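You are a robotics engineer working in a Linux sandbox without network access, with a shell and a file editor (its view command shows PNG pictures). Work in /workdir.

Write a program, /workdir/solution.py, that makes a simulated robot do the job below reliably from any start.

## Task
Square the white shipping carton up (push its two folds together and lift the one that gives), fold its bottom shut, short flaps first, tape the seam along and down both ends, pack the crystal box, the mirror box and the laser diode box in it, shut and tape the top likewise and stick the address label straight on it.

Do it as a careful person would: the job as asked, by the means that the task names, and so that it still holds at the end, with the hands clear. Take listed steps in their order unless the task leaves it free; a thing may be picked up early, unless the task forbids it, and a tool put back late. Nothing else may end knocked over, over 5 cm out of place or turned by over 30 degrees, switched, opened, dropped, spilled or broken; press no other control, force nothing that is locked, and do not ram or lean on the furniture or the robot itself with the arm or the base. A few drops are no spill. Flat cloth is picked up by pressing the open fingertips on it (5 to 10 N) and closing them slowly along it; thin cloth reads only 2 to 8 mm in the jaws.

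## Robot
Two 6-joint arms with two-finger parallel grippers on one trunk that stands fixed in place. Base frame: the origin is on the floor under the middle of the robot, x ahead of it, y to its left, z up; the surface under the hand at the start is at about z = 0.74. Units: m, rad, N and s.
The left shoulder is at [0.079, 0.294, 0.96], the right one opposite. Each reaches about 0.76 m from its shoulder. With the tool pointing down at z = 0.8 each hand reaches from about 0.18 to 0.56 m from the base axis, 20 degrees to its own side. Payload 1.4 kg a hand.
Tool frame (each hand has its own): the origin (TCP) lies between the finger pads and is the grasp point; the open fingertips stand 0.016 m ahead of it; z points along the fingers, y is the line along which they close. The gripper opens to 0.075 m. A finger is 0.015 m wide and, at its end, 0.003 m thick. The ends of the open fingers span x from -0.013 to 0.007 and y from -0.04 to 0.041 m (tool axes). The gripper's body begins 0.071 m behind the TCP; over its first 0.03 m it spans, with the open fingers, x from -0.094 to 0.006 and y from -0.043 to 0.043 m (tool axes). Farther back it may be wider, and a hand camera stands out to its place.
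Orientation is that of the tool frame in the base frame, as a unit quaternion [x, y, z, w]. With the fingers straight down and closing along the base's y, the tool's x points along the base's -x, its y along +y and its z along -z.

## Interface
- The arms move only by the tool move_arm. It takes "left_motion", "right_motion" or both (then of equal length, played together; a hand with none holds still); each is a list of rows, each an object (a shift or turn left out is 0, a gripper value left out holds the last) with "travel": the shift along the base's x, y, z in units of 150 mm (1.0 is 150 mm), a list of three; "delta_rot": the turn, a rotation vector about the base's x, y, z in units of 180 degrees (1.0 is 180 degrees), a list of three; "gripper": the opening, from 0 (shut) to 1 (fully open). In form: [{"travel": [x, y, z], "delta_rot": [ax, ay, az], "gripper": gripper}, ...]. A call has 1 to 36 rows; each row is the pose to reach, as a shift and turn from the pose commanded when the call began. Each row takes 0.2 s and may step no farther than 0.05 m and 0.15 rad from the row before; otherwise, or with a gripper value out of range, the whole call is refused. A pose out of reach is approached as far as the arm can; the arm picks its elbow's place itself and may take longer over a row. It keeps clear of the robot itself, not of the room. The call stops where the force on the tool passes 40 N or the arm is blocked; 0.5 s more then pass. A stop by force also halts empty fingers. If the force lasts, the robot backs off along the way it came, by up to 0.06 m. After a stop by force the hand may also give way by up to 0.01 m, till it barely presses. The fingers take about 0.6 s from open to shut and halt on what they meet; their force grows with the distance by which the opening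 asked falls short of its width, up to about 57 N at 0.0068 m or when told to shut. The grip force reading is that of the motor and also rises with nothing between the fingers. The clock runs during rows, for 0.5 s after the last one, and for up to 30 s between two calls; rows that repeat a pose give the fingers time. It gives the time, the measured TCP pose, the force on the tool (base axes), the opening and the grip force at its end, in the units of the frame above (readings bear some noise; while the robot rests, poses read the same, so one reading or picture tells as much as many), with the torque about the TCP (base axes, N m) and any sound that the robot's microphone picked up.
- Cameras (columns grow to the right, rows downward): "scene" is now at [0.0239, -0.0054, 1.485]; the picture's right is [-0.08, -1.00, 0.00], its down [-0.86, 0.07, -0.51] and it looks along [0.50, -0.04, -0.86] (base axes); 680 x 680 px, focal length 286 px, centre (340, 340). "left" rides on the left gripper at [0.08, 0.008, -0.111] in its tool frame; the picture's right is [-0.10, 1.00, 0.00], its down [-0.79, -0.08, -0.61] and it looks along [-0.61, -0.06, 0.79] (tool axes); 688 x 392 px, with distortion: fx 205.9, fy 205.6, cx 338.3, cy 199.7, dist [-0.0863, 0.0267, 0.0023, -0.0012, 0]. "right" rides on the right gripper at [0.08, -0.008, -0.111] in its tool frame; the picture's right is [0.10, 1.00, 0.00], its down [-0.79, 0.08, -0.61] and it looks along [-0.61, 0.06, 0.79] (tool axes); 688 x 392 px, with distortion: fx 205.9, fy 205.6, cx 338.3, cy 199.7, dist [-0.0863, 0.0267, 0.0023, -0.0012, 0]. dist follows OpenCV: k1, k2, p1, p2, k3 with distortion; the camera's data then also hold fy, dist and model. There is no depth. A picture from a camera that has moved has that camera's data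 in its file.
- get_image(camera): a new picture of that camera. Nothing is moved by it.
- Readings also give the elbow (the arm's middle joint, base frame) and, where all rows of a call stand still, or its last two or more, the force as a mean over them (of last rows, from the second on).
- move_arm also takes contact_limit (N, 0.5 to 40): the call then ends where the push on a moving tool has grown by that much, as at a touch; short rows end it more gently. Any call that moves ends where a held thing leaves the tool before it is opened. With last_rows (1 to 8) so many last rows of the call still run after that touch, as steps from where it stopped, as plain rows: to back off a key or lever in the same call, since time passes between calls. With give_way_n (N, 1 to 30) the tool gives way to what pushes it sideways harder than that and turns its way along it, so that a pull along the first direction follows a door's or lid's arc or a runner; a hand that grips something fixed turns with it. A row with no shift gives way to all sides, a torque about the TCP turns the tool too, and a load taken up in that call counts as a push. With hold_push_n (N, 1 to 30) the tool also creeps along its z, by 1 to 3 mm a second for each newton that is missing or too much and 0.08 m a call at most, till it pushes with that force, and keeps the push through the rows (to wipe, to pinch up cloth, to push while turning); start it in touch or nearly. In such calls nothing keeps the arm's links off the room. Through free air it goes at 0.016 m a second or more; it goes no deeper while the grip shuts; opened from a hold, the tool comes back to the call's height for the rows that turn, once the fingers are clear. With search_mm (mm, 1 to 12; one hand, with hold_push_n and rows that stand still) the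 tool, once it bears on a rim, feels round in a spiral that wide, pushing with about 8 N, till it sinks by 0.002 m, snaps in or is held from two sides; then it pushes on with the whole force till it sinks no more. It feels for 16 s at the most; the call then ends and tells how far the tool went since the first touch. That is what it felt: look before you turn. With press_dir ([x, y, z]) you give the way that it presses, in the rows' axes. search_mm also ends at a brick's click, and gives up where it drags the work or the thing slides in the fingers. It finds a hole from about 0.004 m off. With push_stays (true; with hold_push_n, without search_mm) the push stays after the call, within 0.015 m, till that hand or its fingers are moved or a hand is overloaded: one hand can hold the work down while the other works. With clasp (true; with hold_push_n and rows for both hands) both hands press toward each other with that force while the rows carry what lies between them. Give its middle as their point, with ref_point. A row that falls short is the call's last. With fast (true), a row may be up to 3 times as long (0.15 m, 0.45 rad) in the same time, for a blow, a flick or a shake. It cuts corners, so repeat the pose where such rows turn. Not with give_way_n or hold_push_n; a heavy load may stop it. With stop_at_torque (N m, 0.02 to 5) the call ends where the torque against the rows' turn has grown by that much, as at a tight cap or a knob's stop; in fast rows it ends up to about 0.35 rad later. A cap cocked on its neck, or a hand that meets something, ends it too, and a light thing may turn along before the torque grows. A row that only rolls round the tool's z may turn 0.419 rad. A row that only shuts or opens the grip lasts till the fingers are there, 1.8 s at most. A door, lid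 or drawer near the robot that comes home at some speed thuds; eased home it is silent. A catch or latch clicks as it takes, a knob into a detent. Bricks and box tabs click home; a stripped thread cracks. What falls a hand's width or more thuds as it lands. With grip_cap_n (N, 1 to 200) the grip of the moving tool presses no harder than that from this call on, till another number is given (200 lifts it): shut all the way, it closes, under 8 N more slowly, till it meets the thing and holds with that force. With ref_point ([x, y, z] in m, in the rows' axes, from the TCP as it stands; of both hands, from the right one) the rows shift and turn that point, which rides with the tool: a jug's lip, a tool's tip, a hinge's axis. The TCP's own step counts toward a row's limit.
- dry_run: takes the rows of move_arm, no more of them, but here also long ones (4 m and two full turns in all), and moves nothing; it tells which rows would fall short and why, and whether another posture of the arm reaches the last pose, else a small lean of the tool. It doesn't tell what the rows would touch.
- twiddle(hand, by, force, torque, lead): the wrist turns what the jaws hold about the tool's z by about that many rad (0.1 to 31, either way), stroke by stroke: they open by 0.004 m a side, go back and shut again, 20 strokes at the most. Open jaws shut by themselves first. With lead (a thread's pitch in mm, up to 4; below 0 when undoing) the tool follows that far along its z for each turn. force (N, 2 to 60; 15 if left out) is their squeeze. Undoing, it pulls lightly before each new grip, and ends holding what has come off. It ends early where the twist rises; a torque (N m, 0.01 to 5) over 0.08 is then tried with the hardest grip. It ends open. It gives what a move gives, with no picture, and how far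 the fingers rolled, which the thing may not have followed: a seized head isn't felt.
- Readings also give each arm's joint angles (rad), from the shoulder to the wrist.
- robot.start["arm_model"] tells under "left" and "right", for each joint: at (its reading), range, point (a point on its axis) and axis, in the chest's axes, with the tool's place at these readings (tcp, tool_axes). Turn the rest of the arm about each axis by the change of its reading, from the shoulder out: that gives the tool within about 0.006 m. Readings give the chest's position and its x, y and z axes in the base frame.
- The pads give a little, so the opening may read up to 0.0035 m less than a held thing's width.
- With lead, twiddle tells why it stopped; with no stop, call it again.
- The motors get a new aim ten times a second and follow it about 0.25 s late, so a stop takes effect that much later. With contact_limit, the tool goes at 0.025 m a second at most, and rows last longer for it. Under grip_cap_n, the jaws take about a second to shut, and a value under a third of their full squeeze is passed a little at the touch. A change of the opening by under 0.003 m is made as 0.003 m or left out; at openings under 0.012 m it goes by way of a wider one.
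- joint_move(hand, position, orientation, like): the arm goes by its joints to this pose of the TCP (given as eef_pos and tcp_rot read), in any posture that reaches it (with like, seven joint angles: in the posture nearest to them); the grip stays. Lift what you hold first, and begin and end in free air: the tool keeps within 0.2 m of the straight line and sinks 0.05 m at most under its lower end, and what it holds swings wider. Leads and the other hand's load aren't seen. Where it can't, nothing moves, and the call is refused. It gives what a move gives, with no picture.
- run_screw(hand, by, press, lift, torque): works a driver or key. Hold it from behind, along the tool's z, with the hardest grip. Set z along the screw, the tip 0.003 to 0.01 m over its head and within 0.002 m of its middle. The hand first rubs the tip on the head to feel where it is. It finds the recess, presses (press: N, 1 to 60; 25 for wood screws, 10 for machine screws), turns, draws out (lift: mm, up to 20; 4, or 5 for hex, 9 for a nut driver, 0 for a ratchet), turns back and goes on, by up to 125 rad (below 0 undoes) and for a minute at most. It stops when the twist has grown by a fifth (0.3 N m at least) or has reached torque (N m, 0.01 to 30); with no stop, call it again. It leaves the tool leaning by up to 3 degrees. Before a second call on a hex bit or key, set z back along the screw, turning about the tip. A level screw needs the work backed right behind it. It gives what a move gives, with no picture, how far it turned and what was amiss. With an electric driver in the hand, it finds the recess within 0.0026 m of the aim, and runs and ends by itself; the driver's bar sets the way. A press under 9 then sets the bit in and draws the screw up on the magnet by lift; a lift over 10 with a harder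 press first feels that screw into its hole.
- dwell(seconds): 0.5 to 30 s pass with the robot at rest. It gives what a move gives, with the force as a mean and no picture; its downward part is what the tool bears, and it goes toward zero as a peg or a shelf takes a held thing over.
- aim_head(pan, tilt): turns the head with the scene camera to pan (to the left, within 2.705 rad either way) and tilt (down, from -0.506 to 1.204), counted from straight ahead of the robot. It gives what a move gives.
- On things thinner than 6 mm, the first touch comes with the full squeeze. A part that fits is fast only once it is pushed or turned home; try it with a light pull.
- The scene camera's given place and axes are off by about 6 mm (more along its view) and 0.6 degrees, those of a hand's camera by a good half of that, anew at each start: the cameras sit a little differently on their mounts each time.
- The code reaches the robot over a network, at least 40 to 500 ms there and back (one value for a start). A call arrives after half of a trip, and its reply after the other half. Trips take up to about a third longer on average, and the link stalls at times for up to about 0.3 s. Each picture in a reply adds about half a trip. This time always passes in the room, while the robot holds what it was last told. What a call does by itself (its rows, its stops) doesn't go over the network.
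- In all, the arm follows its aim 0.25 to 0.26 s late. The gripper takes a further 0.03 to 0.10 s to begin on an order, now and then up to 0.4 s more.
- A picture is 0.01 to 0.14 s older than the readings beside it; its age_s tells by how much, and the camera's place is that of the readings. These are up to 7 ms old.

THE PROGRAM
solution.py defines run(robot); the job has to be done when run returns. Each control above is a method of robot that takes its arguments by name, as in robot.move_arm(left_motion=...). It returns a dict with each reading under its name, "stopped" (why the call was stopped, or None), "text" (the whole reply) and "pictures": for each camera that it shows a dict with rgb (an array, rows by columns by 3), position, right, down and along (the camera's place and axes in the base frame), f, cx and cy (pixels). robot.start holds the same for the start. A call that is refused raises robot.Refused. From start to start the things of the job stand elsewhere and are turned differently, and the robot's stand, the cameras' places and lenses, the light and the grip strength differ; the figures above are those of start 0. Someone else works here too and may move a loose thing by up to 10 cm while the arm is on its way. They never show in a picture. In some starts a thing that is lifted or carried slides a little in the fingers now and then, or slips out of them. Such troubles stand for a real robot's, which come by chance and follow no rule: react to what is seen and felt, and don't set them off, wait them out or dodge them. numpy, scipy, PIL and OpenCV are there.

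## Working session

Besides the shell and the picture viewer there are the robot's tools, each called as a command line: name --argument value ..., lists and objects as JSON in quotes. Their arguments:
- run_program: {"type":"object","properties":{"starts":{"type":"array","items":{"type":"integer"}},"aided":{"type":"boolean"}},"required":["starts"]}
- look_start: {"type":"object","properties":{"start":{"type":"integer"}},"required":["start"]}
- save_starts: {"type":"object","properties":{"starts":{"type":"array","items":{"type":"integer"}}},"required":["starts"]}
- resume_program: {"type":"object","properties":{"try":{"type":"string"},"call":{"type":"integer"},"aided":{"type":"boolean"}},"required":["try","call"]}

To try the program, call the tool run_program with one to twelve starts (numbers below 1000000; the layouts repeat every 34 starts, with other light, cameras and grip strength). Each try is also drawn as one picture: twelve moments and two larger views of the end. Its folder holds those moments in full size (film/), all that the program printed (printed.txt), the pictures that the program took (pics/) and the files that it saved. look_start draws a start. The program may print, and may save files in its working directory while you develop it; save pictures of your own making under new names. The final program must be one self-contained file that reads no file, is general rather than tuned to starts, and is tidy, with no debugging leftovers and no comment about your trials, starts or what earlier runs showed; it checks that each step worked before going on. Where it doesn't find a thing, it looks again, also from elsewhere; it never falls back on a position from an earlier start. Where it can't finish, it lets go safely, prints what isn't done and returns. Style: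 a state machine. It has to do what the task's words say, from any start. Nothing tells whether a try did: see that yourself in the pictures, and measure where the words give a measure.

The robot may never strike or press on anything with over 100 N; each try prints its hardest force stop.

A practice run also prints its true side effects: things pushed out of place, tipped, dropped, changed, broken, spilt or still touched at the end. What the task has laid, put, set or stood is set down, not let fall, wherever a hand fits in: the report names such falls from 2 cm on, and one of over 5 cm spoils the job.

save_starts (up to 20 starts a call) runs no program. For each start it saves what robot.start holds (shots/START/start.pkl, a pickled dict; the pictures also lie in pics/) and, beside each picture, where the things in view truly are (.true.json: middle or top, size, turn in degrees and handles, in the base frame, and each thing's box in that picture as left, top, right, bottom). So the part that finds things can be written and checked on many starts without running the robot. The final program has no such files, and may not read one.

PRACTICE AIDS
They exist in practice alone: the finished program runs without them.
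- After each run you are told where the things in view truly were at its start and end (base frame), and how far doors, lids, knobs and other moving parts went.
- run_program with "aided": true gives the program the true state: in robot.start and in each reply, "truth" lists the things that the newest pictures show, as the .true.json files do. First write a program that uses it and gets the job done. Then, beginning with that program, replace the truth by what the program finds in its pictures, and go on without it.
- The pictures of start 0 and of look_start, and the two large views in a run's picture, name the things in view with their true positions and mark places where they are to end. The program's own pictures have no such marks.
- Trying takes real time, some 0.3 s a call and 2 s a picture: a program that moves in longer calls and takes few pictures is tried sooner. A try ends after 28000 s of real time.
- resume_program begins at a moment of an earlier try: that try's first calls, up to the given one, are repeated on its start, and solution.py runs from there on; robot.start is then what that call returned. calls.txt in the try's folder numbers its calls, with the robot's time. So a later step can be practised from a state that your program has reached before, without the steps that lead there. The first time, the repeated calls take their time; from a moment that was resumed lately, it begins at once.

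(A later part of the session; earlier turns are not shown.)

```bash
cd /workdir; ls; wc -l src/*.py; cat src/00_base.py src/10_kin.py
```

```text
__pycache__
dev
pics
runs
shots
solution.py
src
start0
tab.py
   77 src/00_base.py
   62 src/10_kin.py
  179 src/20_arms.py
  212 src/30_view.py
  227 src/40_things.py
  103 src/50_hands.py
   80 src/60_job.py
  349 src/62_setup.py
  258 src/64_tape.py
   32 src/69_machine.py
 1579 total
"""Sets up a shipping carton, packs three boxes in it, tapes it shut and labels it, with two arms.

Lengths are in metres and angles in degrees, except joint angles (rad). The carton's own frame has
x across the seam (away from the robot), y along the seam (to the left) and z up.
"""
import cv2
import numpy as np
from scipy.optimize import least_squares
from scipy.spatial.transform import Rotation

X, Y, Z = np.eye(3)
TABLE = .74


def unit(v):
    return np.asarray(v, float) / np.linalg.norm(v)


def cap(v, most):
    return v * min(1., most / max(np.linalg.norm(v), 1e-9))


def wrap(angle, period=360.):
    return (angle + period / 2) % period - period / 2


def sin(angle):
    return np.sin(np.radians(angle))


def cos(angle):
    return np.cos(np.radians(angle))


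def turn(rotvec):
    return Rotation.from_rotvec(rotvec).as_matrix()


def rotvec(R):
    return Rotation.from_matrix(R).as_rotvec()


def rot(axis, angle):
    return turn(unit(axis) * np.radians(angle))


def heading(v):
    return np.degrees(np.arctan2(v[1], v[0]))


def ori(yaw=0., pitch=0., roll=0.):
    """A tool orientation: the fingers point down, tipped by pitch toward the heading yaw, and rolled."""
    return rot(Z, yaw) @ rot(Y, 180 - pitch) @ rot(Z, roll)


class Frame:
    """A place on or over the table with a heading; calling it turns local coordinates into base ones."""

    def __init__(self, x, y, yaw, z=TABLE):
        self.p, self.yaw, self.R = np.array([x, y, z], float), float(yaw), rot(Z, yaw)

    def __call__(self, x, y=None, z=0.):
        return self.p + np.asarray(x if y is None else [x, y, z], float) @ self.R.T

    def local(self, points):
        return (np.asarray(points) - self.p) @ self.R

    def raised(self, height):
        return Frame(*self.p[:2], self.yaw, self.p[2] + height)

    def off(self, other):
        return np.linalg.norm((self.p - other.p)[:2])

    @property
    def pose(self):
        return np.array([self.p[0], self.p[1], self.yaw])


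# ---------------------------------------------------------------- the arms' geometry

HANDS = ('left', 'right')
SIDE = {'left': 1., 'right': -1.}
OTHER = {'left': 'right', 'right': 'left'}
LIMITS = np.array([[-2.5, 2.5], [-1.536, 2.059], [.464, 3.054], [-1.536, 1.536], [-1.536, 1.536], [-2.059, 2.059]])
STIFFNESS = np.array([80., 80., 80., 6.3, 6.3, 6.3])
UPPER_ARM, FOREARM, WRIST, ELBOW_SET = .264, .25224, .074, .24018
STRETCH = .513
WRIST_TO_TCP = np.array([.044, 0, .1662])
OPEN = .075
TIP = np.array([0, 0, .016])


def shoulder(hand):
    return np.array([.06, .3 * SIDE[hand], .96])


def joints(hand, p, R):
    """The six joint angles for a tool pose. Where it is too far, the elbow reads less than straight."""
    w = p - R @ WRIST_TO_TCP - shoulder(hand)
    swing = np.arctan2(w[1], w[0])
    c, s = np.cos(swing), np.sin(swing)
    A = np.array([[c, s, 0], [-s, c, 0], [0, 0, 1]]) @ R
    dip = np.arctan2(-A[2, 2], A[0, 2])
    u, v = np.hypot(w[0], w[1]) - .02 - WRIST * np.cos(dip), w[2] + WRIST * np.sin(dip)
    far = np.hypot(u, v)
    d = np.clip(far, .03, STRETCH)
    lift = np.pi / 2 - np.arctan2(v, u) - np.arccos((UPPER_ARM ** 2 + d * d - FOREARM ** 2) / (2 * UPPER_ARM * d))
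    bend = np.pi - np.arccos((UPPER_ARM ** 2 + FOREARM ** 2 - d * d) / (2 * UPPER_ARM * FOREARM)) + ELBOW_SET
    under = np.array([-np.sin(dip), 0, -np.cos(dip)])
    return np.array([swing, lift, bend - 10 * max(far - STRETCH, 0), dip - lift - bend + np.pi / 2,
                     np.arcsin(np.clip(A[1, 2], -1, 1)), np.arctan2(-under @ A[:, 1], under @ A[:, 0])])


def tool_pose(hand, q):
    """The tool pose at these joint angles."""
    swing, lift, bend, pitch, yaw, roll = q
    dip, fore = pitch + lift + bend - np.pi / 2, lift + bend - ELBOW_SET
    u = .02 + UPPER_ARM * np.sin(lift) + FOREARM * np.sin(fore) + WRIST * np.cos(dip)
    v = UPPER_ARM * np.cos(lift) + FOREARM * np.cos(fore) - WRIST * np.sin(dip)
    A = turn(swing * Z)
    R = A @ turn((np.pi / 2 + dip) * Y) @ turn(-yaw * X) @ turn(roll * Z)
    return shoulder(hand) + A @ [u, 0, v] + R @ WRIST_TO_TCP, R


def sag(hand, p, R, point, force):
    """How far the soft joints give at a pose under a force on a point of the tool."""
    q = joints(hand, p, R)
    p, R = tool_pose(hand, q)
    torque = np.zeros(6)
    for i, nudge in enumerate(1e-4 * np.eye(6)):
        p1, R1 = tool_pose(hand, q + nudge)
        torque[i] = (p1 + R1 @ R.T @ (point - p) - point) @ force / 1e-4
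    return torque / STIFFNESS


def at(point, R, grip=None, local=TIP):
    """The waypoint that brings a point of the tool to a place."""
    return np.asarray(point, float) - R @ np.asarray(local, float), R, grip
```

```bash
cd /workdir; cat src/20_arms.py src/30_view.py
```

```text
def pushing(hand, way, force, local=TIP):
    """The waypoint with the added lead by which a point of the tool exerts a force there."""
    p, R, grip, lead = *way, *(None, None, None, 0.)[len(way):]
    return p, R, grip, lead + sag(hand, p, R, p + R @ local, force)


class Failed(Exception):
    """A step did not work out."""


class Arms:
    """Moves the arms through waypoints (position, orientation, opening, lead); None keeps a value.

    Waypoints are true poses: error holds how far each arm's joints and foot are from their readings.
    The joints are soft, so each arm is aimed beyond its waypoint by a lead, which takes up loads.
    """

    def __init__(self, robot):
        self.robot, self.last = robot, robot.start
        self.error = {h: np.zeros(9) for h in HANDS}
        self.aim = {h: self.reading(h) for h in HANDS}
        self.goal = dict(self.aim)
        self.lead = {h: np.zeros(6) for h in HANDS}
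        self.grip = {h: None for h in HANDS}
        self.heard, self.carrying = '', False

    def reading(self, hand):
        return np.array(self.last[hand + '_eef_pos']), Rotation.from_quat(self.last[hand + '_tcp_rot']).as_matrix()

    def pose(self, hand):
        p, R = tool_pose(hand, joints(hand, *self.reading(hand)) + self.error[hand][:6])
        return p + self.error[hand][6:], R

    def angles(self, hand, p, R, *_):
        """What the joints read at a true pose."""
        return joints(hand, p - self.error[hand][6:], R) - self.error[hand][:6]

    def nearest(self, hand, p, R):
        """The joint angles for a pose. Where it is out of reach, the orientation gives way before the fingertips' place."""
        q, low, high = self.angles(hand, p, R), LIMITS[:, 0] + .03, LIMITS[:, 1] - .03

        def misses(q):
            place, axes = tool_pose(hand, q + self.error[hand][:6])
            return np.append(place + self.error[hand][6:] + axes @ TIP - p - R @ TIP, .04 * rotvec(axes @ R.T))

        inside = np.clip(q, low, high)
        return q if (q == inside).all() else least_squares(misses, inside, bounds=(low - .001, high + .001), max_nfev=12).x

    def margin(self, hand, path):
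        """How far (rad) the joints stay from their limits along a path; negative where it is out of reach."""
        q = np.array([self.angles(hand, *way) for way in path])
        return min((q - LIMITS[:, 0]).min(), (LIMITS[:, 1] - q).min())

    def easiest(self, hand, paths, enough=.12):
        """The first of the paths that the arm can follow with ease, or else the one that comes nearest to that."""
        return max(paths, key=lambda path: min(self.margin(hand, path), enough))

    def point(self, hand, local):
        p, R = self.pose(hand)
        return p + R @ local

    def miss(self, *hands):
        """How far the hands are, at most, from their last waypoints."""
        return max(np.linalg.norm(self.pose(h)[0] - self.goal[h][0]) for h in hands)

    def gap(self, hand):
        return self.last[hand + '_finger_gap']

    def push(self, hand, local=(0, 0, 0)):
        """The force that a point of the tool exerts, judged by how far the joints stay behind their aim."""
        p, R = self.pose(hand)
        behind = joints(hand, *self.aim[hand]) - joints(hand, *self.reading(hand))
        per_newton = np.column_stack([sag(hand, p, R, p + R @ local, axis) for axis in (X, Y, Z)])
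        weight = np.sqrt(STIFFNESS)
        return np.linalg.lstsq(per_newton * weight[:, None], behind * weight, rcond=None)[0]

    def rest(self, seconds):
        self.last = self.robot.dwell(seconds=seconds)

    def move(self, speed=.035, spin=.12, hold=0, by_joints=False, squeeze=None, **paths):
        """Plays the paths of one or both hands together, waypoint by waypoint. The speeds are per row of 0.2 s."""
        rows = {h: [] for h in paths}
        for i in range(max(map(len, paths.values()))):
            legs = {h: self._leg(h, path[min(i, len(path) - 1)], by_joints) for h, path in paths.items()}
            count = max(self._count(leg, speed, spin) for leg, _ in legs.values())
            for h, (leg, grip) in legs.items():
                rows[h] += [(*leg(k / count), grip) for k in range(1, count + 1)]
        for h in rows:
            rows[h] += [rows[h][-1]] * hold
        self._send(rows, {} if squeeze is None else {'grip_cap_n': squeeze})

    def _leg(self, hand, way, by_joints):
        """The aim as a function of the progress toward a waypoint, and the opening to ask for on the way."""
        (p0, R0), lead0 = self.goal[hand], self.lead[hand]
        p, R, grip, lead = *way, *(None, None, None, np.zeros(6))[len(way):]
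        p, R = p0 if p is None else np.asarray(p, float), R0 if R is None else R
        q0, q1, twist = self.nearest(hand, p0, R0), self.nearest(hand, p, R), rotvec(R @ R0.T)

        def leg(t):
            q = q0 + t * (q1 - q0) if by_joints else self.nearest(hand, p0 + t * (p - p0), turn(t * twist) @ R0)
            return tool_pose(hand, np.clip(q + lead0 + t * (lead - lead0), LIMITS[:, 0] + .015, LIMITS[:, 1] - .015))

        self.goal[hand], self.lead[hand] = (p, R), lead
        self.grip[hand] = self.grip[hand] if grip is None else grip
        return leg, self.grip[hand]

    @staticmethod
    def _count(leg, speed, spin):
        poses = [leg(t) for t in np.linspace(0, 1, 7)]
        return int(1 + sum(max(np.linalg.norm(b[0] - a[0]) / speed, np.linalg.norm(rotvec(b[1] @ a[1].T)) / spin)
                           for a, b in zip(poses, poses[1:])))

    def _send(self, rows, options):
        """Sends the rows in as many calls as it takes, with steps put in where one would be too long."""
        rows, interrupted = list(zip(*([(h, *row) for row in hand_rows] for h, hand_rows in rows.items()))), 0
        self.heard = ''
        while rows:
            now, call, sent = dict(self.aim), {}, 0
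            for _ in range(36):
                if sent == len(rows):
                    break
                steps = [(p - now[h][0], rotvec(R @ now[h][1].T)) for h, p, R, _ in rows[sent]]
                parts = int(1 + max(max(np.linalg.norm(s) / .049, np.linalg.norm(t) / .147) for s, t in steps))
                for (h, _, _, grip), (shift, twist) in zip(rows[sent], steps):
                    now[h] = now[h][0] + shift / parts, turn(twist / parts) @ now[h][1]
                    row = {'travel': ((now[h][0] - self.aim[h][0]) / .15).tolist(),
                           'delta_rot': (rotvec(now[h][1] @ self.aim[h][1].T) / np.pi).tolist()}
                    call.setdefault(h + '_motion', []).append(row if grip is None else {**row, 'gripper': grip / OPEN})
                sent += parts == 1
            self.last = self.robot.move_arm(**call, **options)
            self.heard += str(self.last.get('heard', ''))
            stop = self.last['stopped'] or ' '.join(k for k in self.last if 'out of reach' in k)
            if not stop:
                self.aim, rows = now, rows[sent:]
                continue
            still = tuple((h, *self.aim[h], None) for h in HANDS if h + '_motion' not in call)
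            self.aim = {h: self.reading(h) for h in HANDS}
            if 'held thing' not in stop or self.carrying or interrupted == 2:
                self.slacken(*HANDS)
                raise Failed(f'the arm was stopped ({stop})')
            reached = min(range(sent or 1), key=lambda i: sum(np.linalg.norm(p - self.aim[h][0]) for h, p, _, _ in rows[i]))
            rows, interrupted = [row + still for row in rows[reached:]], interrupted + 1

    def slacken(self, *hands):
        """Takes where the hands are as their waypoints, so that the next move eases off from there."""
        for h in hands:
            self.goal[h] = self.pose(h)
            self.lead[h] = joints(h, *self.aim[h]) - joints(h, *self.reading(h))

    def track(self, most=12., again=0, speed=.015, spin=.08, **paths):
        """Follows the paths against resistance, adding to the lead what each waypoint is missed by.

        No hand is led to push with more than about `most` newtons.
        """
        for i in range(max(map(len, paths.values())) + again):
            lead = {}
            for h in paths:
                lead[h] = self.lead[h]
                if i:
                    lead[h] = lead[h] + .8 * (self.nearest(h, *self.goal[h]) - joints(h, *self.reading(h)))
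                    lead[h] = np.clip(lead[h] * min(1., most / max(np.linalg.norm(self.push(h)), 1e-6)), -.3, .3)
            self.move(speed, spin, **{h: [(*path[min(i, len(path) - 1)], None)[:3] + (lead[h],)] for h, path in paths.items()})

    def shift(self, speed=.03, **shifts):
        """Moves hands from where they are by the given shifts, one after the other, and drops their leads."""
        self.slacken(*shifts)
        self.move(speed, **{h: [(self.goal[h][0] + s,) for s in np.reshape(shift, (-1, 3))] for h, shift in shifts.items()})

    def fingers(self, hand, grip, squeeze=None):
        self.move(hold=2, squeeze=squeeze, **{hand: [(None, None, grip, self.lead[hand])]})

    def resync(self, *hands):
        """At rest in free air the hands are where they are aimed; this clears what a stop has left over."""
        for h in hands:
            p, R = self.reading(h)
            if np.linalg.norm(p - self.aim[h][0]) > .008 or np.linalg.norm(rotvec(R @ self.aim[h][1].T)) > .035:
                self.aim[h] = p, R
                self.slacken(h)

# ---------------------------------------------------------------- seeing

def ramp(value, low, high):
    return np.clip((value - low) / (high - low), 0, 1)


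def sample(image, uv):
    flat = np.asarray(uv, np.float32).reshape(-1, np.shape(uv)[-2], 2)
    out = cv2.remap(image, flat[..., 0], flat[..., 1], cv2.INTER_LINEAR, borderMode=cv2.BORDER_CONSTANT)
    return out.reshape(np.shape(uv)[:-1] + image.shape[2:])


def block(x, y, z):
    """The corners of a box with the given ranges; a single number is a half width."""
    x, y = ((-v, v) if np.isscalar(v) else v for v in (x, y))
    return np.array([[a, b, c] for a in x for b in y for c in z], float)


def spread(x, y, z):
    """Points spread evenly through a block."""
    corners = block(x, y, np.ravel(z))
    return corners.min(0) + np.ptp(corners, axis=0) * np.array(list(np.ndindex(6, 6, 6))) / 5


def disc(x, y, radius, heights):
    return np.array([[x + radius * cos(a), y + radius * sin(a), z] for a in range(0, 360, 20) for z in heights])


class Part:
    """A convex part of a thing, told by the colours inside and outside its outline.

    Where the outline runs inside the hull of `hidden`, something may cover it, and it isn't used.
    """

    def __init__(self, corners, inside, outside, hidden=None):
        self.corners, self.inside, self.outside, self.hidden = corners, inside, outside, hidden


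def camera_pose(shot, mount):
    """The place and axes of a camera that is shifted and turned by mount from where it is said to be."""
    R = Rotation.from_matrix(np.column_stack([shot[k] for k in ('right', 'down', 'along')])).as_matrix()
    return np.array(shot['position']) + R @ mount[:3], R @ turn(mount[3:])


class View:
    """A picture with its camera."""

    def __init__(self, shot, p, R):
        self.shot, self.rgb, self.p, self.R = shot, np.asarray(shot['rgb'], np.float32), p, R
        self.focal = np.array([shot['f'], shot.get('fy', shot['f'])], float)
        self.centre = np.array([shot['cx'], shot['cy']], float) - .5
        self.dist = np.array(shot.get('dist', np.zeros(5)), float)
        self.colours = {}

    def as_from(self, p, R):
        """Moves points so that they show in this view as they would from another place and axes."""
        return lambda points: self.p + (points - p) @ R @ self.R.T

    def px(self, points):
        c = (np.asarray(points) - self.p) @ self.R
        xy = c[..., :2] / np.maximum(c[..., 2:], 1e-3)
        if self.dist.any():
            k1, k2, p1, p2, k3 = self.dist
            x, y = xy[..., 0], xy[..., 1]
            r2 = x * x + y * y
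            k = 1 + r2 * (k1 + r2 * (k2 + r2 * k3))
            xy = np.stack([x * k + 2 * p1 * x * y + p2 * (r2 + 2 * x * x), y * k + p1 * (r2 + 2 * y * y) + 2 * p2 * x * y], -1)
        return xy * self.focal + self.centre

    def ground(self, uv, z):
        """The points at height z that are seen at these pixels."""
        K = np.array([[self.focal[0], 0, self.centre[0]], [0, self.focal[1], self.centre[1]], [0, 0, 1]])
        xy = cv2.undistortPoints(np.asarray(uv, float).reshape(-1, 1, 2), K, self.dist).reshape(-1, 2)
        rays = np.column_stack([xy, np.ones(len(xy))]) @ self.R.T
        return self.p + rays * ((z - self.p[2]) / rays[:, 2:])

    def sort_colours(self, white, wood):
        """Makes a map from 0 to 1 for each colour that matters, given how the card and the table look."""
        r, g, b = np.moveaxis((self.rgb + 4) / (white + 4), 2, 0)
        wr, wg, wb = (wood + 4) / (white + 4)
        pale = np.log(b / r / (wb / wr)) / np.log(wr / wb)
        tint = np.log(g / r) - (1 - np.clip(pale, -1, 1)) * np.log(wg / wr)
        neutral = ramp(pale, .35, .65) * ramp(pale, 1.6, 1.35) * ramp(abs(tint), .25, .15)
        self.colours = {
            'white': neutral * ramp(g, .42, .54),
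            'dark': ramp(pale, .4, .65) * ramp(np.maximum(np.maximum(r, g), b), .5, .38) * ramp(abs(tint), .35, .2),
            'wood': ramp(pale, .6, .35) * ramp(abs(tint), .3, .2) * ramp(r / wr, .3, .45),
            'bare': ramp(abs(pale), .3, .2) * ramp(abs(tint), .12, .07) * ramp(r / wr, .55, .68),
            'tape': ramp(pale, .2, -.15) * ramp(g / r, .35, .45) * ramp(r, .25, .35),
            'red': ramp(g / r, .56, .42) * ramp(b / g, .5, .7) * ramp(r, .15, .25),
            'green': ramp(g / np.maximum(r, b), 1.15, 1.4),
            'blue': ramp(b / np.maximum(r, g), 1.2, 1.5) * ramp(b, .2, .3),
            'any': np.ones_like(r)}
        self.colours = {k: v.astype(np.float32) for k, v in self.colours.items()}
        return self

    def map(self, colour):
        return 1 - self.colours[colour[4:]] if colour.startswith('not ') else self.colours[colour]

    def share(self, colour, points):
        """How much of the points, given in the base frame, shows this colour."""
        return float(sample(self.map(colour), self.px(points)).mean())

    def outline(self, part, place, spacing=4.):
        """Points on the part's outline, in its own frame, and the outward directions in the picture."""
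        if ((place(part.corners) - self.p) @ self.R[:, 2]).min() < .01:
            return np.zeros((0, 3)), np.zeros((0, 2))
        uv = self.px(place(part.corners))
        hull = cv2.convexHull(uv.astype(np.float32), returnPoints=False)[:, 0]
        ends = np.roll(hull, -1)
        along = np.concatenate([[0], np.cumsum(np.linalg.norm(uv[ends] - uv[hull], axis=1))])
        stations = np.linspace(0, along[-1], int(np.clip(along[-1] / spacing, 24, 140)), endpoint=False) + .3
        edge = np.searchsorted(along, stations) - 1
        t = ((stations - along[edge]) / np.diff(along)[edge])[:, None]
        a, b = part.corners[hull[edge]], part.corners[ends[edge]]
        points = a + t * (b - a)
        here = self.px(place(points))
        normals = (self.px(place(points + .01 * (b - a))) - here)[:, ::-1] * [1, -1]
        normals /= np.linalg.norm(normals, axis=1)[:, None]
        normals *= np.sign(((here - uv.mean(0)) * normals).sum(1))[:, None]
        free = ((here > 0) & (here < self.rgb.shape[1::-1])).all(1)
        if part.hidden is not None:
            cover = cv2.convexHull(self.px(place(part.hidden)).astype(np.float32))
            free &= [cv2.pointPolygonTest(cover, tuple(map(float, q)), False) < 0 for q in here + 1.5 * normals]
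        return points[free], normals[free]

    def edges(self, part, uv, normals, reach):
        """For each outline point, the part's edge within reach along the normal, and whether there is one."""
        steps = np.arange(-reach - 2.5, reach + 2.51, .5)
        lines = uv[:, None] + steps[None, :, None] * normals[:, None]
        across = normals[:, None, ::-1] * [1, -1]
        rgb = sum(sample(self.rgb, lines + k * across) for k in (-1, 0, 1)) / 3
        strength = np.linalg.norm(rgb[:, 7:-3] - rgb[:, 3:-7], axis=2)
        if self.colours:
            inside, outside = sample(self.map(part.inside), lines), sample(self.map(part.outside), lines)
            fitting = np.maximum(inside[:, :-10], inside[:, 2:-8]) * np.maximum(outside[:, 10:], outside[:, 8:-2])
        else:
            fitting = np.ones_like(strength)
        steps, best = steps[5:-5], (strength * fitting).argmax(1)
        peak = np.take_along_axis(strength, best[:, None], 1)
        weight = np.maximum(strength - .6 * peak, 0) * (abs(steps - steps[best][:, None]) < 1.6)
        offset = (weight * steps).sum(1) / (weight.sum(1) + 1e-9)
        found = (peak[:, 0] > 12) & (fitting[np.arange(len(best)), best] > .4) & (abs(offset) < reach - .4)
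        return uv + offset[:, None] * normals, found

    def locate(self, parts, near, radius, turns, step=.008, gap=3.):
        """Finds a thing that stands within radius of a place, turned by one of the angles from it.

        Gives its frame and the share of its outline that was found.
        """
        grid = np.arange(-radius, radius + 1e-9, step)
        shifts = np.array([[x, y, 0] for x in grid for y in grid if np.hypot(x, y) <= radius + step])
        soft = {k: cv2.blur(self.map(k), (3, 3)) for part in parts for k in (part.inside, part.outside)}
        candidates = []
        for angle in turns:
            frame, score = Frame(*near.p[:2], near.yaw + angle), np.zeros(len(shifts))
            for part in parts:
                points, normals = self.outline(part, frame, 9.)
                if len(points):
                    uv = self.px(frame(points) + shifts[:, None])
                    score += (sample(soft[part.inside], uv - gap * normals) * sample(soft[part.outside], uv + gap * normals)).sum(1)
            candidates.append((score.max(), frame.pose + shifts[score.argmax()]))
        candidates.sort(key=lambda c: -c[0])
        pose, share = max((fit([(self, parts, lambda v: Frame(*v))], guess, [.03, .03, 15]) for _, guess in candidates[:3]),
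                          key=lambda fitted: fitted[1])
        return Frame(*pose), share

    def patches(self, colour, z, least_area):
        """The middles, at height z, of the patches of a colour that lie within the arms' range, largest first."""
        count, _, stats, middles = cv2.connectedComponentsWithStats((self.colours[colour] > .5).astype(np.uint8))
        found = []
        for size, middle in zip(stats[1:, cv2.CC_STAT_AREA], middles[1:]):
            point = self.ground(middle, z)[0]
            area = size * ((point - self.p) @ self.R[:, 2]) ** 2 / self.focal.prod()
            if area > least_area and min(np.linalg.norm((point - shoulder(h))[:2]) for h in HANDS) < .75:
                found.append((area, point))
        return sorted(found, key=lambda patch: -patch[0])



def fit(cases, guess, spread, reaches=(6, 4, 2.5)):
    """Refines the numbers for which, in each case (view, parts, place), place(numbers) lays the parts on their edges.

    Gives the numbers and the share of the outlines that was found.
    """
    values, spread, share = np.array(guess, float), np.array(spread, float), 0.
    for reach in reaches:
        seen, total = [], 0
        for view, parts, place in cases:
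            marked, placed = [np.zeros((0, 7))], place(values)
            for part in parts:
                points, normals = view.outline(part, placed)
                if len(points):
                    marks, found = view.edges(part, view.px(placed(points)), normals, reach)
                    marked.append(np.column_stack([points, normals, marks])[found])
                total += len(points)
            seen.append(np.concatenate(marked))
        if sum(map(len, seen)) < 6:
            return values, 0.

        def misses(v):
            return np.concatenate([((view.px(place(v)(s[:, :3])) - s[:, 5:]) * s[:, 3:5]).sum(1)
                                   for (view, _, place), s in zip(cases, seen)])

        def costs(v):
            miss = misses(v) * 6 / reach
            return np.append(np.sign(miss) * np.sqrt(np.log1p(miss ** 2)), (v - guess) / spread)

        values = least_squares(costs, values, x_scale=spread, max_nfev=20).x
        share = np.sum(abs(misses(values)) < 1.2) / total
    return values, share
```

```bash
cd /workdir; cat src/40_things.py
```

```text
# ---------------------------------------------------------------- the things

PLATFORM = block((-.0705, .1555), .4047, (.893,))
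LONG, WIDE, WALL, FLAP = .1115, .078, .051, .075
BOXES = {'mirror box': ('red', (.05, .05, .035)), 'laser diode box': ('blue', (.065, .045, .03)),
         'crystal box': ('green', (.085, .04, .035))}
FLAT_HALF, FLAT_SHIFT = np.array([.1268, .1833]), .0745
FLAT = [Part(block(*FLAT_HALF, (.0075,)) - block(0, FLAT_HALF[1], (0,))[:, 1:2] * .016 * Z, 'white', 'wood')]
FINGERS = [np.array([[.005, -.001, .016], [.005, .0025, .016], [-.035, 0, -.02], [.006, .0095, -.02]]) * [1, side, 1]
           + side * OPEN / 2 * Y for side in (1, -1)]
HAND_SHAPE = np.array([[x, side * y, z] for side in (1, -1) for x, y, z in (
    (.007, .041, .016), (-.013, .041, .016), (.006, .05, -.02), (-.045, .04, -.02), (.006, .064, -.055),
    (-.07, .042, -.045), (-.094, .043, -.071), (-.094, 0, -.071), (.095, .02, -.1))])
GUN_SHAPE = block((-.06, .25), (-.045, .085), (0, .058))
FEEDER_SHAPE = block((-.06, .085), .06, (0, .076))
GUN = [Part(block((-.058, .07), (-.008, .012), (.013, .041)), 'red', 'not red'),
       Part(disc(.13, .029, .039, (.05,)), 'red', 'not red')]
LABEL_HALF, LABEL_HEIGHT = np.array([.057, .038]), .075
FEEDER = [Part(block((-.06, .055), LABEL_HALF[1], (LABEL_HEIGHT,)), 'white', 'not white'),
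          Part(block((-.025, .083), .059, (0, .071)), 'dark', 'wood', block(*LABEL_HALF + .007, (LABEL_HEIGHT,)))]


def box_parts(name):
    colour, (length, width, height) = BOXES[name]
    return [Part(block(length / 2, width / 2, (0, height)), colour, 'not ' + colour)]


def lying_parts(bottom_shut):
    """The carton on a long wall; once its bottom is shut, that end is toward +x."""
    return [Part(block((-WALL - FLAP, WALL + (.003 if bottom_shut else FLAP)), LONG, (.002, 2 * WIDE - .002)), 'white', 'wood')]


def standing_parts(rim, flaps):
    """The carton with its upper hinges at height rim; its upper flaps are 'up', 'long ones up', 'loose' or 'shut'."""
    body, whole = block(WIDE, LONG, (0, rim)), block(WIDE, LONG, (0, rim + FLAP))
    long_flaps = [block((side * WIDE, side * (WIDE - .003)), LONG, (rim, rim + FLAP)) for side in (1, -1)]
    shapes = {'up': [whole], 'long ones up': [body, *long_flaps]}.get(flaps, [body])
    return [Part(shape, 'white', 'wood', whole if flaps == 'loose' else None) for shape in shapes]


def carry(p, R, old, new):
    """Where a pose gets to that rides with a tool from its old pose to a new one."""
    return new[0] + new[1] @ old[1].T @ (p - old[0]), new[1] @ old[1].T @ R


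class Eyes:
    """Takes pictures. The scene camera is trued on the robot's own platform, and the hands on what that camera sees."""

    def __init__(self, robot, arms):
        self.robot, self.arms, self.white, self.wood = robot, arms, None, None
        self.mount = {camera: np.zeros(6) for camera in ('scene', *HANDS)}

    def look(self, camera='scene'):
        shot = self.robot.get_image(camera=camera)['pictures'][camera]
        p, R = camera_pose(shot, self.mount[camera])
        if camera in HANDS:
            p, R = carry(p, R, self.arms.reading(camera), self.arms.pose(camera))
        view = View(shot, p, R)
        return view if self.white is None else view.sort_colours(self.white, self.wood)

    def true_hand(self, hand, lookouts, landmarks):
        """Finds the arm's error and its camera's mount from how the landmarks and the fingers look from several poses."""
        cases = []
        for way in lookouts:
            self.arms.move(by_joints=True, hold=1, **{hand: [(*way, OPEN)]})
            view, (p, R) = self.look(hand), self.arms.reading(hand)

            def room(v, view=view, said=(p, R), q=joints(hand, p, R)):
                place, axes = tool_pose(hand, q + v[:6])
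                return view.as_from(*carry(*camera_pose(view.shot, v[9:]), said, (place + v[6:9], axes)))

            cases += [(view, landmarks, room), (view, [Part(p + finger @ R.T, 'dark', 'not dark') for finger in FINGERS],
                                                lambda v, view=view: view.as_from(*camera_pose(view.shot, v[9:])))]
        values, share = fit(cases, np.zeros(15), np.repeat([.015, .07, .015, .004, .005], 3), (30, 18, 12, 8, 5, 3, 2.5))
        if share < .22:
            raise Failed(f"the {hand} hand's pictures don't agree with the scene camera's")
        self.arms.error[hand], self.mount[hand] = values[:9], values[9:]
        self.arms.slacken(hand)

    def true_scene(self):
        """Finds the scene camera's mount and learns the colours of the card and the table; gives the picture it took."""
        self.white = None
        view = self.look()
        mount, share = fit([(view, [Part(PLATFORM, 'any', 'any')], lambda v: view.as_from(*camera_pose(view.shot, v)))],
                           np.zeros(6), [.006, .006, .012, .01, .01, .01], (12, 6, 3, 2.5))
        if share > .45:
            self.mount['scene'], view = mount, View(view.shot, *camera_pose(view.shot, mount))
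        spots = np.array([[x, y, TABLE] for x in np.arange(.3, .58, .01) for y in np.arange(-.45, .3, .01)])
        rgb = sample(view.rgb, view.px(spots))
        r, g, b = rgb.T + 1
        wood = rgb[(b < .6 * r) & (g > .55 * r) & (g < .88 * r)]
        white = rgb[(b > .66 * r) & (b < 1.1 * r) & (g > np.median(wood[:, 1]))] if len(wood) else []
        if min(len(wood), len(white)) < 20:
            raise Failed('the table with the carton is not in view')
        self.white, self.wood = np.median(white, axis=0), np.median(wood, axis=0)
        return view.sort_colours(self.white, self.wood)


def find_flat(view):
    """The flat carton's middle, its x across the flaps and its y toward the upper layer's short panel."""
    found = [view.locate(FLAT, Frame(*point[:2], 0), .06, range(0, 180, 6), .012, 4.)
             for _, point in view.patches('white', TABLE, .02)[:4]]
    if not found or max(share for _, share in found) < .6:
        found.append(view.locate(FLAT, Frame(.42, -.15, 0), .25, range(0, 180, 6), .012, 4.))
    frame, share = max(found, key=lambda f: f[1])
    if share < .35:
        return None
    slit = []
    for side in (1, -1):
        strip = [[x, side * y, .01] for y in np.arange(.018, .052, .002) for x in np.r_[-.115:-.06:.006, .06:.115:.006]]
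        grey = sample(view.rgb, view.px(frame(strip)))[:, 1].reshape(17, -1).mean(1)
        slit.append(np.median(grey) - grey.min())
    guess = [*frame.p[:2], wrap(frame.yaw + (0 if slit[0] > slit[1] else 180))]
    return Frame(*fit([(view, FLAT, lambda v: Frame(*v))], guess, [.03, .03, 15], (3, 2.5))[0])


def find_tube(view, near, bottom_shut):
    """The carton lying on a long wall: the middle of that wall, and the angle to which the end walls are raised."""
    def place(v):
        return lambda points: Frame(*v[:3])(points + points[:, 2:] * [0, -cos(v[3]), sin(v[3]) - 1])

    parts = lying_parts(bottom_shut)
    start, _ = view.locate(parts, near, .13, range(-36, 37, 6), .01, 4.)
    values, share = max((fit([(view, parts, place)], [*start.pose + [0, .1 * cos(a), 0], a], [.03, .03, 15, 20], (9, 6, 4, 2.5))
                         for a in ((90,) if bottom_shut else (70, 88))), key=lambda fitted: fitted[1])
    top = sample(view.rgb, view.px(place(values)(spread((-.1, .035), .085, 2 * WIDE))))[:, 1]
    even = np.percentile(top, 10) > .82 * np.percentile(top, 90)
    return (Frame(*values[:3]), values[3]) if share > .3 and even and not is_flat(view, near) else None


def is_flat(view, near):
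    return view.locate(FLAT, near, .2, range(-36, 37, 6), .012, 4.)[1] > .55


def find_carton(view, near, rim, flaps, loose):
    """The middle of the standing carton, and the angle between its walls, which may vary as long as it is loose."""
    def place(v):
        return lambda points: Frame(*v[:3])(points + points[:, :1] * [sin(v[3]) - 1, -cos(v[3]), 0] * loose)

    parts = standing_parts(rim, flaps)
    start, _ = view.locate(parts, near, .12, range(-30, 31, 6), .008, 3.)
    values, share = max((fit([(view, parts, place)], [*start.pose, a], [.03, .03, 15, 20], (8, 6, 4, 2.5))
                         for a in ((75, 90) if loose else (90,))), key=lambda fitted: fitted[1])
    return (Frame(*values[:3]), values[3]) if share > .3 else None


def find_box(view, name, gun):
    colour, (length, width, height) = BOXES[name]
    found = [view.locate(box_parts(name), Frame(*point[:2], 0), .03, range(0, 180, 10), .004, 1.5)
             for area, point in view.patches(colour, TABLE + .7 * height, 2e-4)
             if area < 2 * length * width and np.linalg.norm(gun.local(point) * [.45, 1, 0] - [.025, .01, 0]) > .06][:5]
    frame, share = max(found, key=lambda f: f[1], default=(None, 0))
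    return frame if share > .5 else None


def shows_inside(view, carton, name):
    """Whether a box's colour shows through the opening of the upright carton."""
    return view.share(BOXES[name][0], carton(spread(WIDE - .005, LONG - .005, (.01, .04)))) > .005


def find_gun(view):
    """The middle of the tape gun's handle, with x toward its head."""
    found = [view.locate(GUN, Frame(*point[:2], 0), .05, range(0, 360, 8), .007, 2.)
             for _, point in view.patches('red', TABLE + .04, .0012)[:3]]
    frame, share = max(found, key=lambda f: f[1], default=(None, 0))
    return frame if share > .45 else None


def find_label(view):
    """The label on its feeder, with x from its free end into the feeder."""
    found = [view.locate(FEEDER, Frame(*point[:2], 0), .03, range(0, 360, 8), .005, 2.)
             for area, point in view.patches('white', TABLE + LABEL_HEIGHT, .002) if area < .015][:5]
    frame, share = max(found, key=lambda f: f[1], default=(None, 0))
    return frame if share > .45 else None



def refine(view, parts, frame):
    """The frame of a thing that is expected at about this one, or None if it isn't there. Glare may wash its colour out."""
    for shown in (parts, [Part(part.corners, 'not wood', 'wood') for part in parts]):
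        pose, share = fit([(view, shown, lambda v: Frame(*v))], frame.pose, [.015, .015, 8], (14, 8, 4, 2.5))
        if share > .35 and Frame(*pose).off(frame) < .025:
            return Frame(*pose)
    return None


def refit_held(views, parts, tool, held):
    """The place and axes, in the tool's frame, of a thing that may have slid between the pads; None if it isn't there."""
    def pose(v):
        return turn(v[3:]) @ held[0] + v[:3], turn(v[3:]) @ held[1]

    def place(v):
        p, R = pose(v)
        return lambda points: tool[0] + (p + points @ R.T) @ tool[1].T

    values, share = max((fit([(view, parts, place) for view in views], [0, 0, 0, 0, pivot, 0], [.01, .002, .008, .02, .15, .02], (16, 10, 6, 4, 2.5))
                         for pivot in (-.15, 0, .15)), key=lambda fitted: fitted[1])
    return pose(values) if share > .25 else None


def free_table(view, movable):
    """Gives a function that tells how far points are from the table's edges and from whatever stands on it.

    What lies within the movable sets of corners counts as bare table.
    """
    shades = np.log(cv2.GaussianBlur(view.rgb, (0, 0), 1.2) + 8)
    even = np.linalg.norm(cv2.morphologyEx(shades, cv2.MORPH_GRADIENT, np.ones((3, 3))), axis=2) < .15
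    _, labels = cv2.connectedComponents((even & (view.colours['bare'] > .4)).astype(np.uint8), connectivity=4)
    grid = np.stack(np.meshgrid(np.arange(-.4, 1., .005), np.arange(-1., .8, .005), [TABLE], indexing='ij'), -1)[:, :, 0]
    pixels = np.clip(view.px(grid).round().astype(int), 0, np.array(labels.shape[::-1]) - 1)
    near = labels[pixels[130:220, 100:260, 1], pixels[130:220, 100:260, 0]]
    bare = (labels == np.bincount(near[near > 0]).argmax()).astype(np.uint8)
    table = cv2.fillConvexPoly(np.zeros_like(bare), cv2.convexHull(cv2.findNonZero(bare)), 1)
    for corners in movable:
        hull = cv2.convexHull(view.px(corners).astype(np.int32))
        cv2.polylines(cv2.fillConvexPoly(bare, hull, 1), [hull], True, 1, 18)
    bare = cv2.morphologyEx(bare, cv2.MORPH_CLOSE, np.ones((5, 5))) & table
    distance = .005 * cv2.distanceTransform(bare[pixels[..., 1], pixels[..., 0]], cv2.DIST_L2, 5)
    return lambda points: sample(distance, ((np.reshape(points, (-1, 3)) - grid[0, 0]) / .005)[:, 1::-1])


def clearance(path, solids):
    """How far the open hand stays from solids, each a frame and its corners, at the waypoints of a path."""
    points = np.concatenate([p + HAND_SHAPE @ R.T for p, R, *_ in path])
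    return min((np.maximum(corners.min(0) - frame.local(points), frame.local(points) - corners.max(0)).max(1).min()
                for frame, corners in solids), default=1.)
```

```bash
cd /workdir; cat src/50_hands.py src/60_job.py src/69_machine.py
```

```text
# ---------------------------------------------------------------- handling

HOME = {'left': (np.array([.24, .31, 1.]), ori(0, 5)), 'right': (np.array([.22, -.48, 1.]), ori(-45, 5))}
LOOKOUTS = {hand: [(np.array([x, s * y - .1, z]), ori(s * yaw, pitch, s * roll)) for x, y, z, yaw, pitch, roll in (
    (.33, .3, .89, -45, 10, 0), (.35, .19, .9, -88, 45, 0), (.4, .12, .89, -40, 35, 60), (.33, .06, .92, 0, 5, 0),
    (.4, .12, .89, -40, 35, -70))] for hand, s in SIDE.items()}
SEARCH_POSES = {hand: [(np.array([x, s * y, .98]), ori(s * yaw, 0)) for x, y, yaw in poses] for hand, s, poses in (
    ('left', 1, ((.3, .25, 0), (.3, .15, -45))), ('right', -1, ((.3, .4, 0), (.2, .5, 70))))}


def raised(way, height, grip=None):
    return way[0] + height * Z, way[1], grip


def backed(way, distance, grip=None):
    return way[0] - distance * way[1][:, 2], way[1], grip


def leaning(hand, point, lean):
    """The turn that tips a hanging tool away from the hand's shoulder."""
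    return rot(np.cross(point - shoulder(hand), Z), lean)


def moved(way, old, new):
    """The waypoint that stands to the new frame as this one does to the old."""
    return (new(old.local(way[0])), new.R @ old.R.T @ way[1], *way[2:])


class Handling:
    """What the states of the job have in common: looking for things, taking them up and setting them down."""

    def __init__(self, robot):
        self.robot, self.arms = robot, Arms(robot)
        self.eyes, self.way_back = Eyes(robot, self.arms), {h: None for h in HANDS}

    def home(self, *hands):
        hands = hands or HANDS
        self.arms.move(.045, .14, by_joints=True, hold=1, **{h: [HOME[h]] for h in hands})
        self.arms.resync(*hands)

    def search(self, what, find, hand):
        """Looks for a thing with the scene camera, and then with the hand out of its way and with the hand's own."""
        found = find(self.eyes.look())
        for way in SEARCH_POSES[hand]:
            if found is None:
                self.arms.move(by_joints=True, hold=1, **{hand: [way]})
                found = find(self.eyes.look()) or find(self.eyes.look(hand))
                self.home(hand)
        if found is None:
            raise Failed(f'the {what} is not to be seen')
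        return found

    def choose(self, hand, paths, solids):
        """The first of the paths that is easy to reach and clear of the solids, or else the nearest to that."""
        return max(paths, key=lambda path: min(self.arms.margin(hand, path) / .1, clearance(path, solids) / .008, 1.))

    def take(self, hand, what, parts, frame, grasp, width, squeeze, hover=.085):
        """Grips a thing from above, after a last look at it from there. Gives its frame and the grasp."""
        arms = self.arms
        arms.move(by_joints=True, **{hand: [raised(grasp, hover + .05, OPEN)]})
        arms.move(hold=1, **{hand: [raised(grasp, hover)]})
        seen = refine(self.eyes.look(hand), parts, frame)
        if seen is None:
            raise Failed(f'the {what} is no longer where it was')
        grasp = moved(grasp, frame, seen)
        arms.move(.014, hold=1, **{hand: [raised(grasp, .04, min(width + .03, OPEN)), grasp]})
        arms.fingers(hand, 0., squeeze)
        self.way_back[hand] = [raised(grasp, .12), raised(grasp, .03), grasp]
        self.check_hold(hand, what, width)
        arms.carrying = True
        return seen, grasp

    def check_hold(self, hand, what, width):
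        if abs(self.arms.gap(hand) - width + .002) > .007:
            raise Failed(f'the {what} is not in the fingers')

    def let_go(self, hand, width, rise=.1):
        self.way_back[hand], self.arms.carrying = None, False
        self.arms.fingers(hand, min(width + .022, OPEN), 200)
        self.arms.shift(.025, **{hand: [.04 * Z, rise * Z]})

    def holds(self, hand):
        return self.way_back[hand] is not None and self.arms.gap(hand) > .008

    def ease_off(self, hand):
        """Takes the load off a hand and draws it back and up, out of whatever it touches."""
        arms = self.arms
        arms.shift(.01, **{hand: [0 * Z]})
        if not self.holds(hand):
            self.way_back[hand] = None
            arms.fingers(hand, min(arms.gap(hand) + .012, OPEN), 200)
        back = .03 * Z - .04 * arms.pose(hand)[1][:, 2]
        arms.shift(.015, **{hand: [back * [0, 0, 1] if self.holds(hand) else back, back + .04 * Z]})

    def put_back(self, hand):
        if self.holds(hand):
            self.arms.move(.025, .09, **{hand: self.way_back[hand][:-1]})
            self.arms.move(.008, hold=1, **{hand: self.way_back[hand][-1:]})
            self.let_go(hand, self.arms.gap(hand))
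        self.way_back[hand] = None
        self.arms.carrying = any(self.way_back.values())


# ---------------------------------------------------------------- the job

BOX_SQUEEZE = 13.
HANDLE_WIDTH, HANDLE_GRASP = .022, np.array([.006, .002, .025])
GUN_WEIGHT, GUN_MIDDLE = 3.5, np.array([.13, .01, .03])
MOST_ENTRIES, MOST_FAILURES = 8, 3
ROLLER, ROLLER_RADIUS = np.array([.2345, -.0325, .029]), .0125
SHUT_FINGERS = np.array([[x, side * np.interp(-z, (-.016, .02, .055), (.003, .0095, .027)), z] for side in (1, -1)
                         for z in np.arange(.016, -.04, -.004) for x in (.006, .9 * z - .024)])
HOLD_Y, ROLLING_FORCE = .075, 5.5
LEFT_TIP = np.array([0, OPEN / 2, .016])
RIM = {'bottom': .175, 'top': .103}
STANDS = {'bottom': (.005, .015), 'packing': (-.015, .035), 'top': (.02, -.035)}
BOX_DEPTH, FLOOR = .016, .008
LABEL_SHIFT = .028
# For each box: where along it the fingers take it, and (x, y, pitch, slant) of the fingertips halfway down and on the floor.
PACKING = {'crystal box': (-.023, (.025, 0, 0, 18), (.04, .007, 0, 18)),
           'mirror box': (.007, (0, -.03, 14, 4), (-.004, -.059, 28, 0)),
           'laser diode box': (-.013, (-.005, -.002, 4, 5), (-.018, -.005, 6, 0))}


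def on_fold(tube, opening, x, inward, above):
    """A point near the fold that rises as the lying tube opens."""
    return tube(x, -LONG - .15 * cos(opening) + inward, .15 * sin(opening) + above)


def on_top(tube, opening, inward):
    """The left fingertip of the open right hand on the lying tube's top."""
    R = tube.R @ rot(X, np.interp(opening, (90, 110), (22, 6))) @ ori(0, 8)
    return at(on_fold(tube, opening, -.01, inward, .005), R, OPEN, LEFT_TIP)


def on_flap(outward, angle, r, off=0.):
    """The point r from the hinge of the flap on that side, bent in by the angle, and off its outer face."""
    return outward * (abs(outward) @ [WIDE - .0015, LONG, 0] - r * sin(angle) + off * cos(angle)) + Z * (r * cos(angle) + off * sin(angle))


def over(rim, hand, point, tilt, grip=0., lean=0.):
    """The fingertips at a point of the carton, with the hand tilted toward its own end of the seam."""
    return at(rim(point), rim.R @ rot(Y, -lean) @ ori(-90 * SIDE[hand], tilt), grip, [.003, 0, .016])


def on_long_flap(rim, hand, angle, y, off=0.):
    """The shut fingertips on a long flap: the left on the near one, the right on the far one."""
    return over(rim, hand, on_flap(-SIDE[hand] * X, angle, .057, off + .004) + y * Y, 45)


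def flap_force(outward, angle):
    """The force that bends a flap, with a little more downward than it takes."""
    dip = max(angle, 35) + 8 * cos(angle)
    return abs(outward) @ [4.5, 3.2, 0] * np.interp(angle, (0, 25), (.3, 1)) * (-cos(dip) * outward - sin(dip) * Z)


def poke(rim, hand, angle, off=0., force=0.):
    """The shut fingertips on the short flap at the hand's end, about square to it."""
    s = SIDE[hand]
    yaw, tilt, lean = (np.interp(angle, (0, 20, 55, 97), values) for values in ((79, 80, 86, 88), (60, 56, 30, 15), (0, 0, 9, 12)))
    way = at(rim(on_flap(s * Y, angle, .055, off + .002)), rim.R @ rot(Y, -lean) @ ori(-s * yaw, tilt), 0.)
    return pushing(hand, way, force * rim.R @ [0, -s * cos(angle + 6), -sin(angle + 6)])


def prop(rim, hand, off=0., force=0.):
    """The shut fingertips against the end wall at the hand's end."""
    s = SIDE[hand]
    way = at(rim(0, s * (LONG + off + .002), -.016 + max(off - .01, 0)), rim.R @ ori(-80 * s, 64, -90 * s), 0.)
    return pushing(hand, way, -s * force * rim.R[:, 1])


def peg(rim, hand, outward, off=0., depth=.028):
    """The shut fingers hanging beside a wall, near the corner where they turn the carton to the left."""
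    along = np.cross(Z, outward)
    point = rim((outward + along) * [WIDE, LONG, 0] - .022 * along - depth * Z)
    lean = np.interp(np.linalg.norm((point - shoulder(hand))[:2]), (.4, .56), (4, 34))
    R = leaning(hand, point, lean) @ ori(rim.yaw + heading(outward) - 90 * SIDE[hand])
    fingers = (SHUT_FINGERS - TIP) @ R.T @ rim.R
    return at(point + rim.R @ outward * (off - (fingers[fingers[:, 2] < depth] @ outward).min()), R, 0.)


    # ------------------------------------------------------------ the machine

    def recover(self):
        """Eases off, puts back what is still held and withdraws, so that a state can begin anew."""
        for hand in reversed(HANDS):
            for step in (self.ease_off, self.put_back, self.home):
                try:
                    step(hand)
                except (Failed, self.robot.Refused) as trouble:
                    print(f'{step.__name__}: {trouble}')

    def run(self):
        checks = {self.square_up: self.check_square, self.stand_up: self.check_standing, self.tape: self.check_tape,
                  self.tip_over: self.check_tipped, self.pack: self.check_packing, self.stick_label: self.check_label}
        state, entries, failures = self.survey, {}, {}
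        while state:
            key = state.__name__, self.end
            entries[key] = entries.get(key, 0) + 1
            if entries[key] > MOST_ENTRIES or failures.get(key, 0) > MOST_FAILURES:
                return print(f'Not done: {key[0]} ({self.end}) and all that follows it.')
            try:
                state = state()
            except (Failed, self.robot.Refused) as trouble:
                print(f'{key[0]}: {trouble}')
                failures[key] = failures.get(key, 0) + 1
                self.recover()
                state = checks.get(state, state)
        print('The job is at its end.')


def run(robot):
    Job(robot).run()
```

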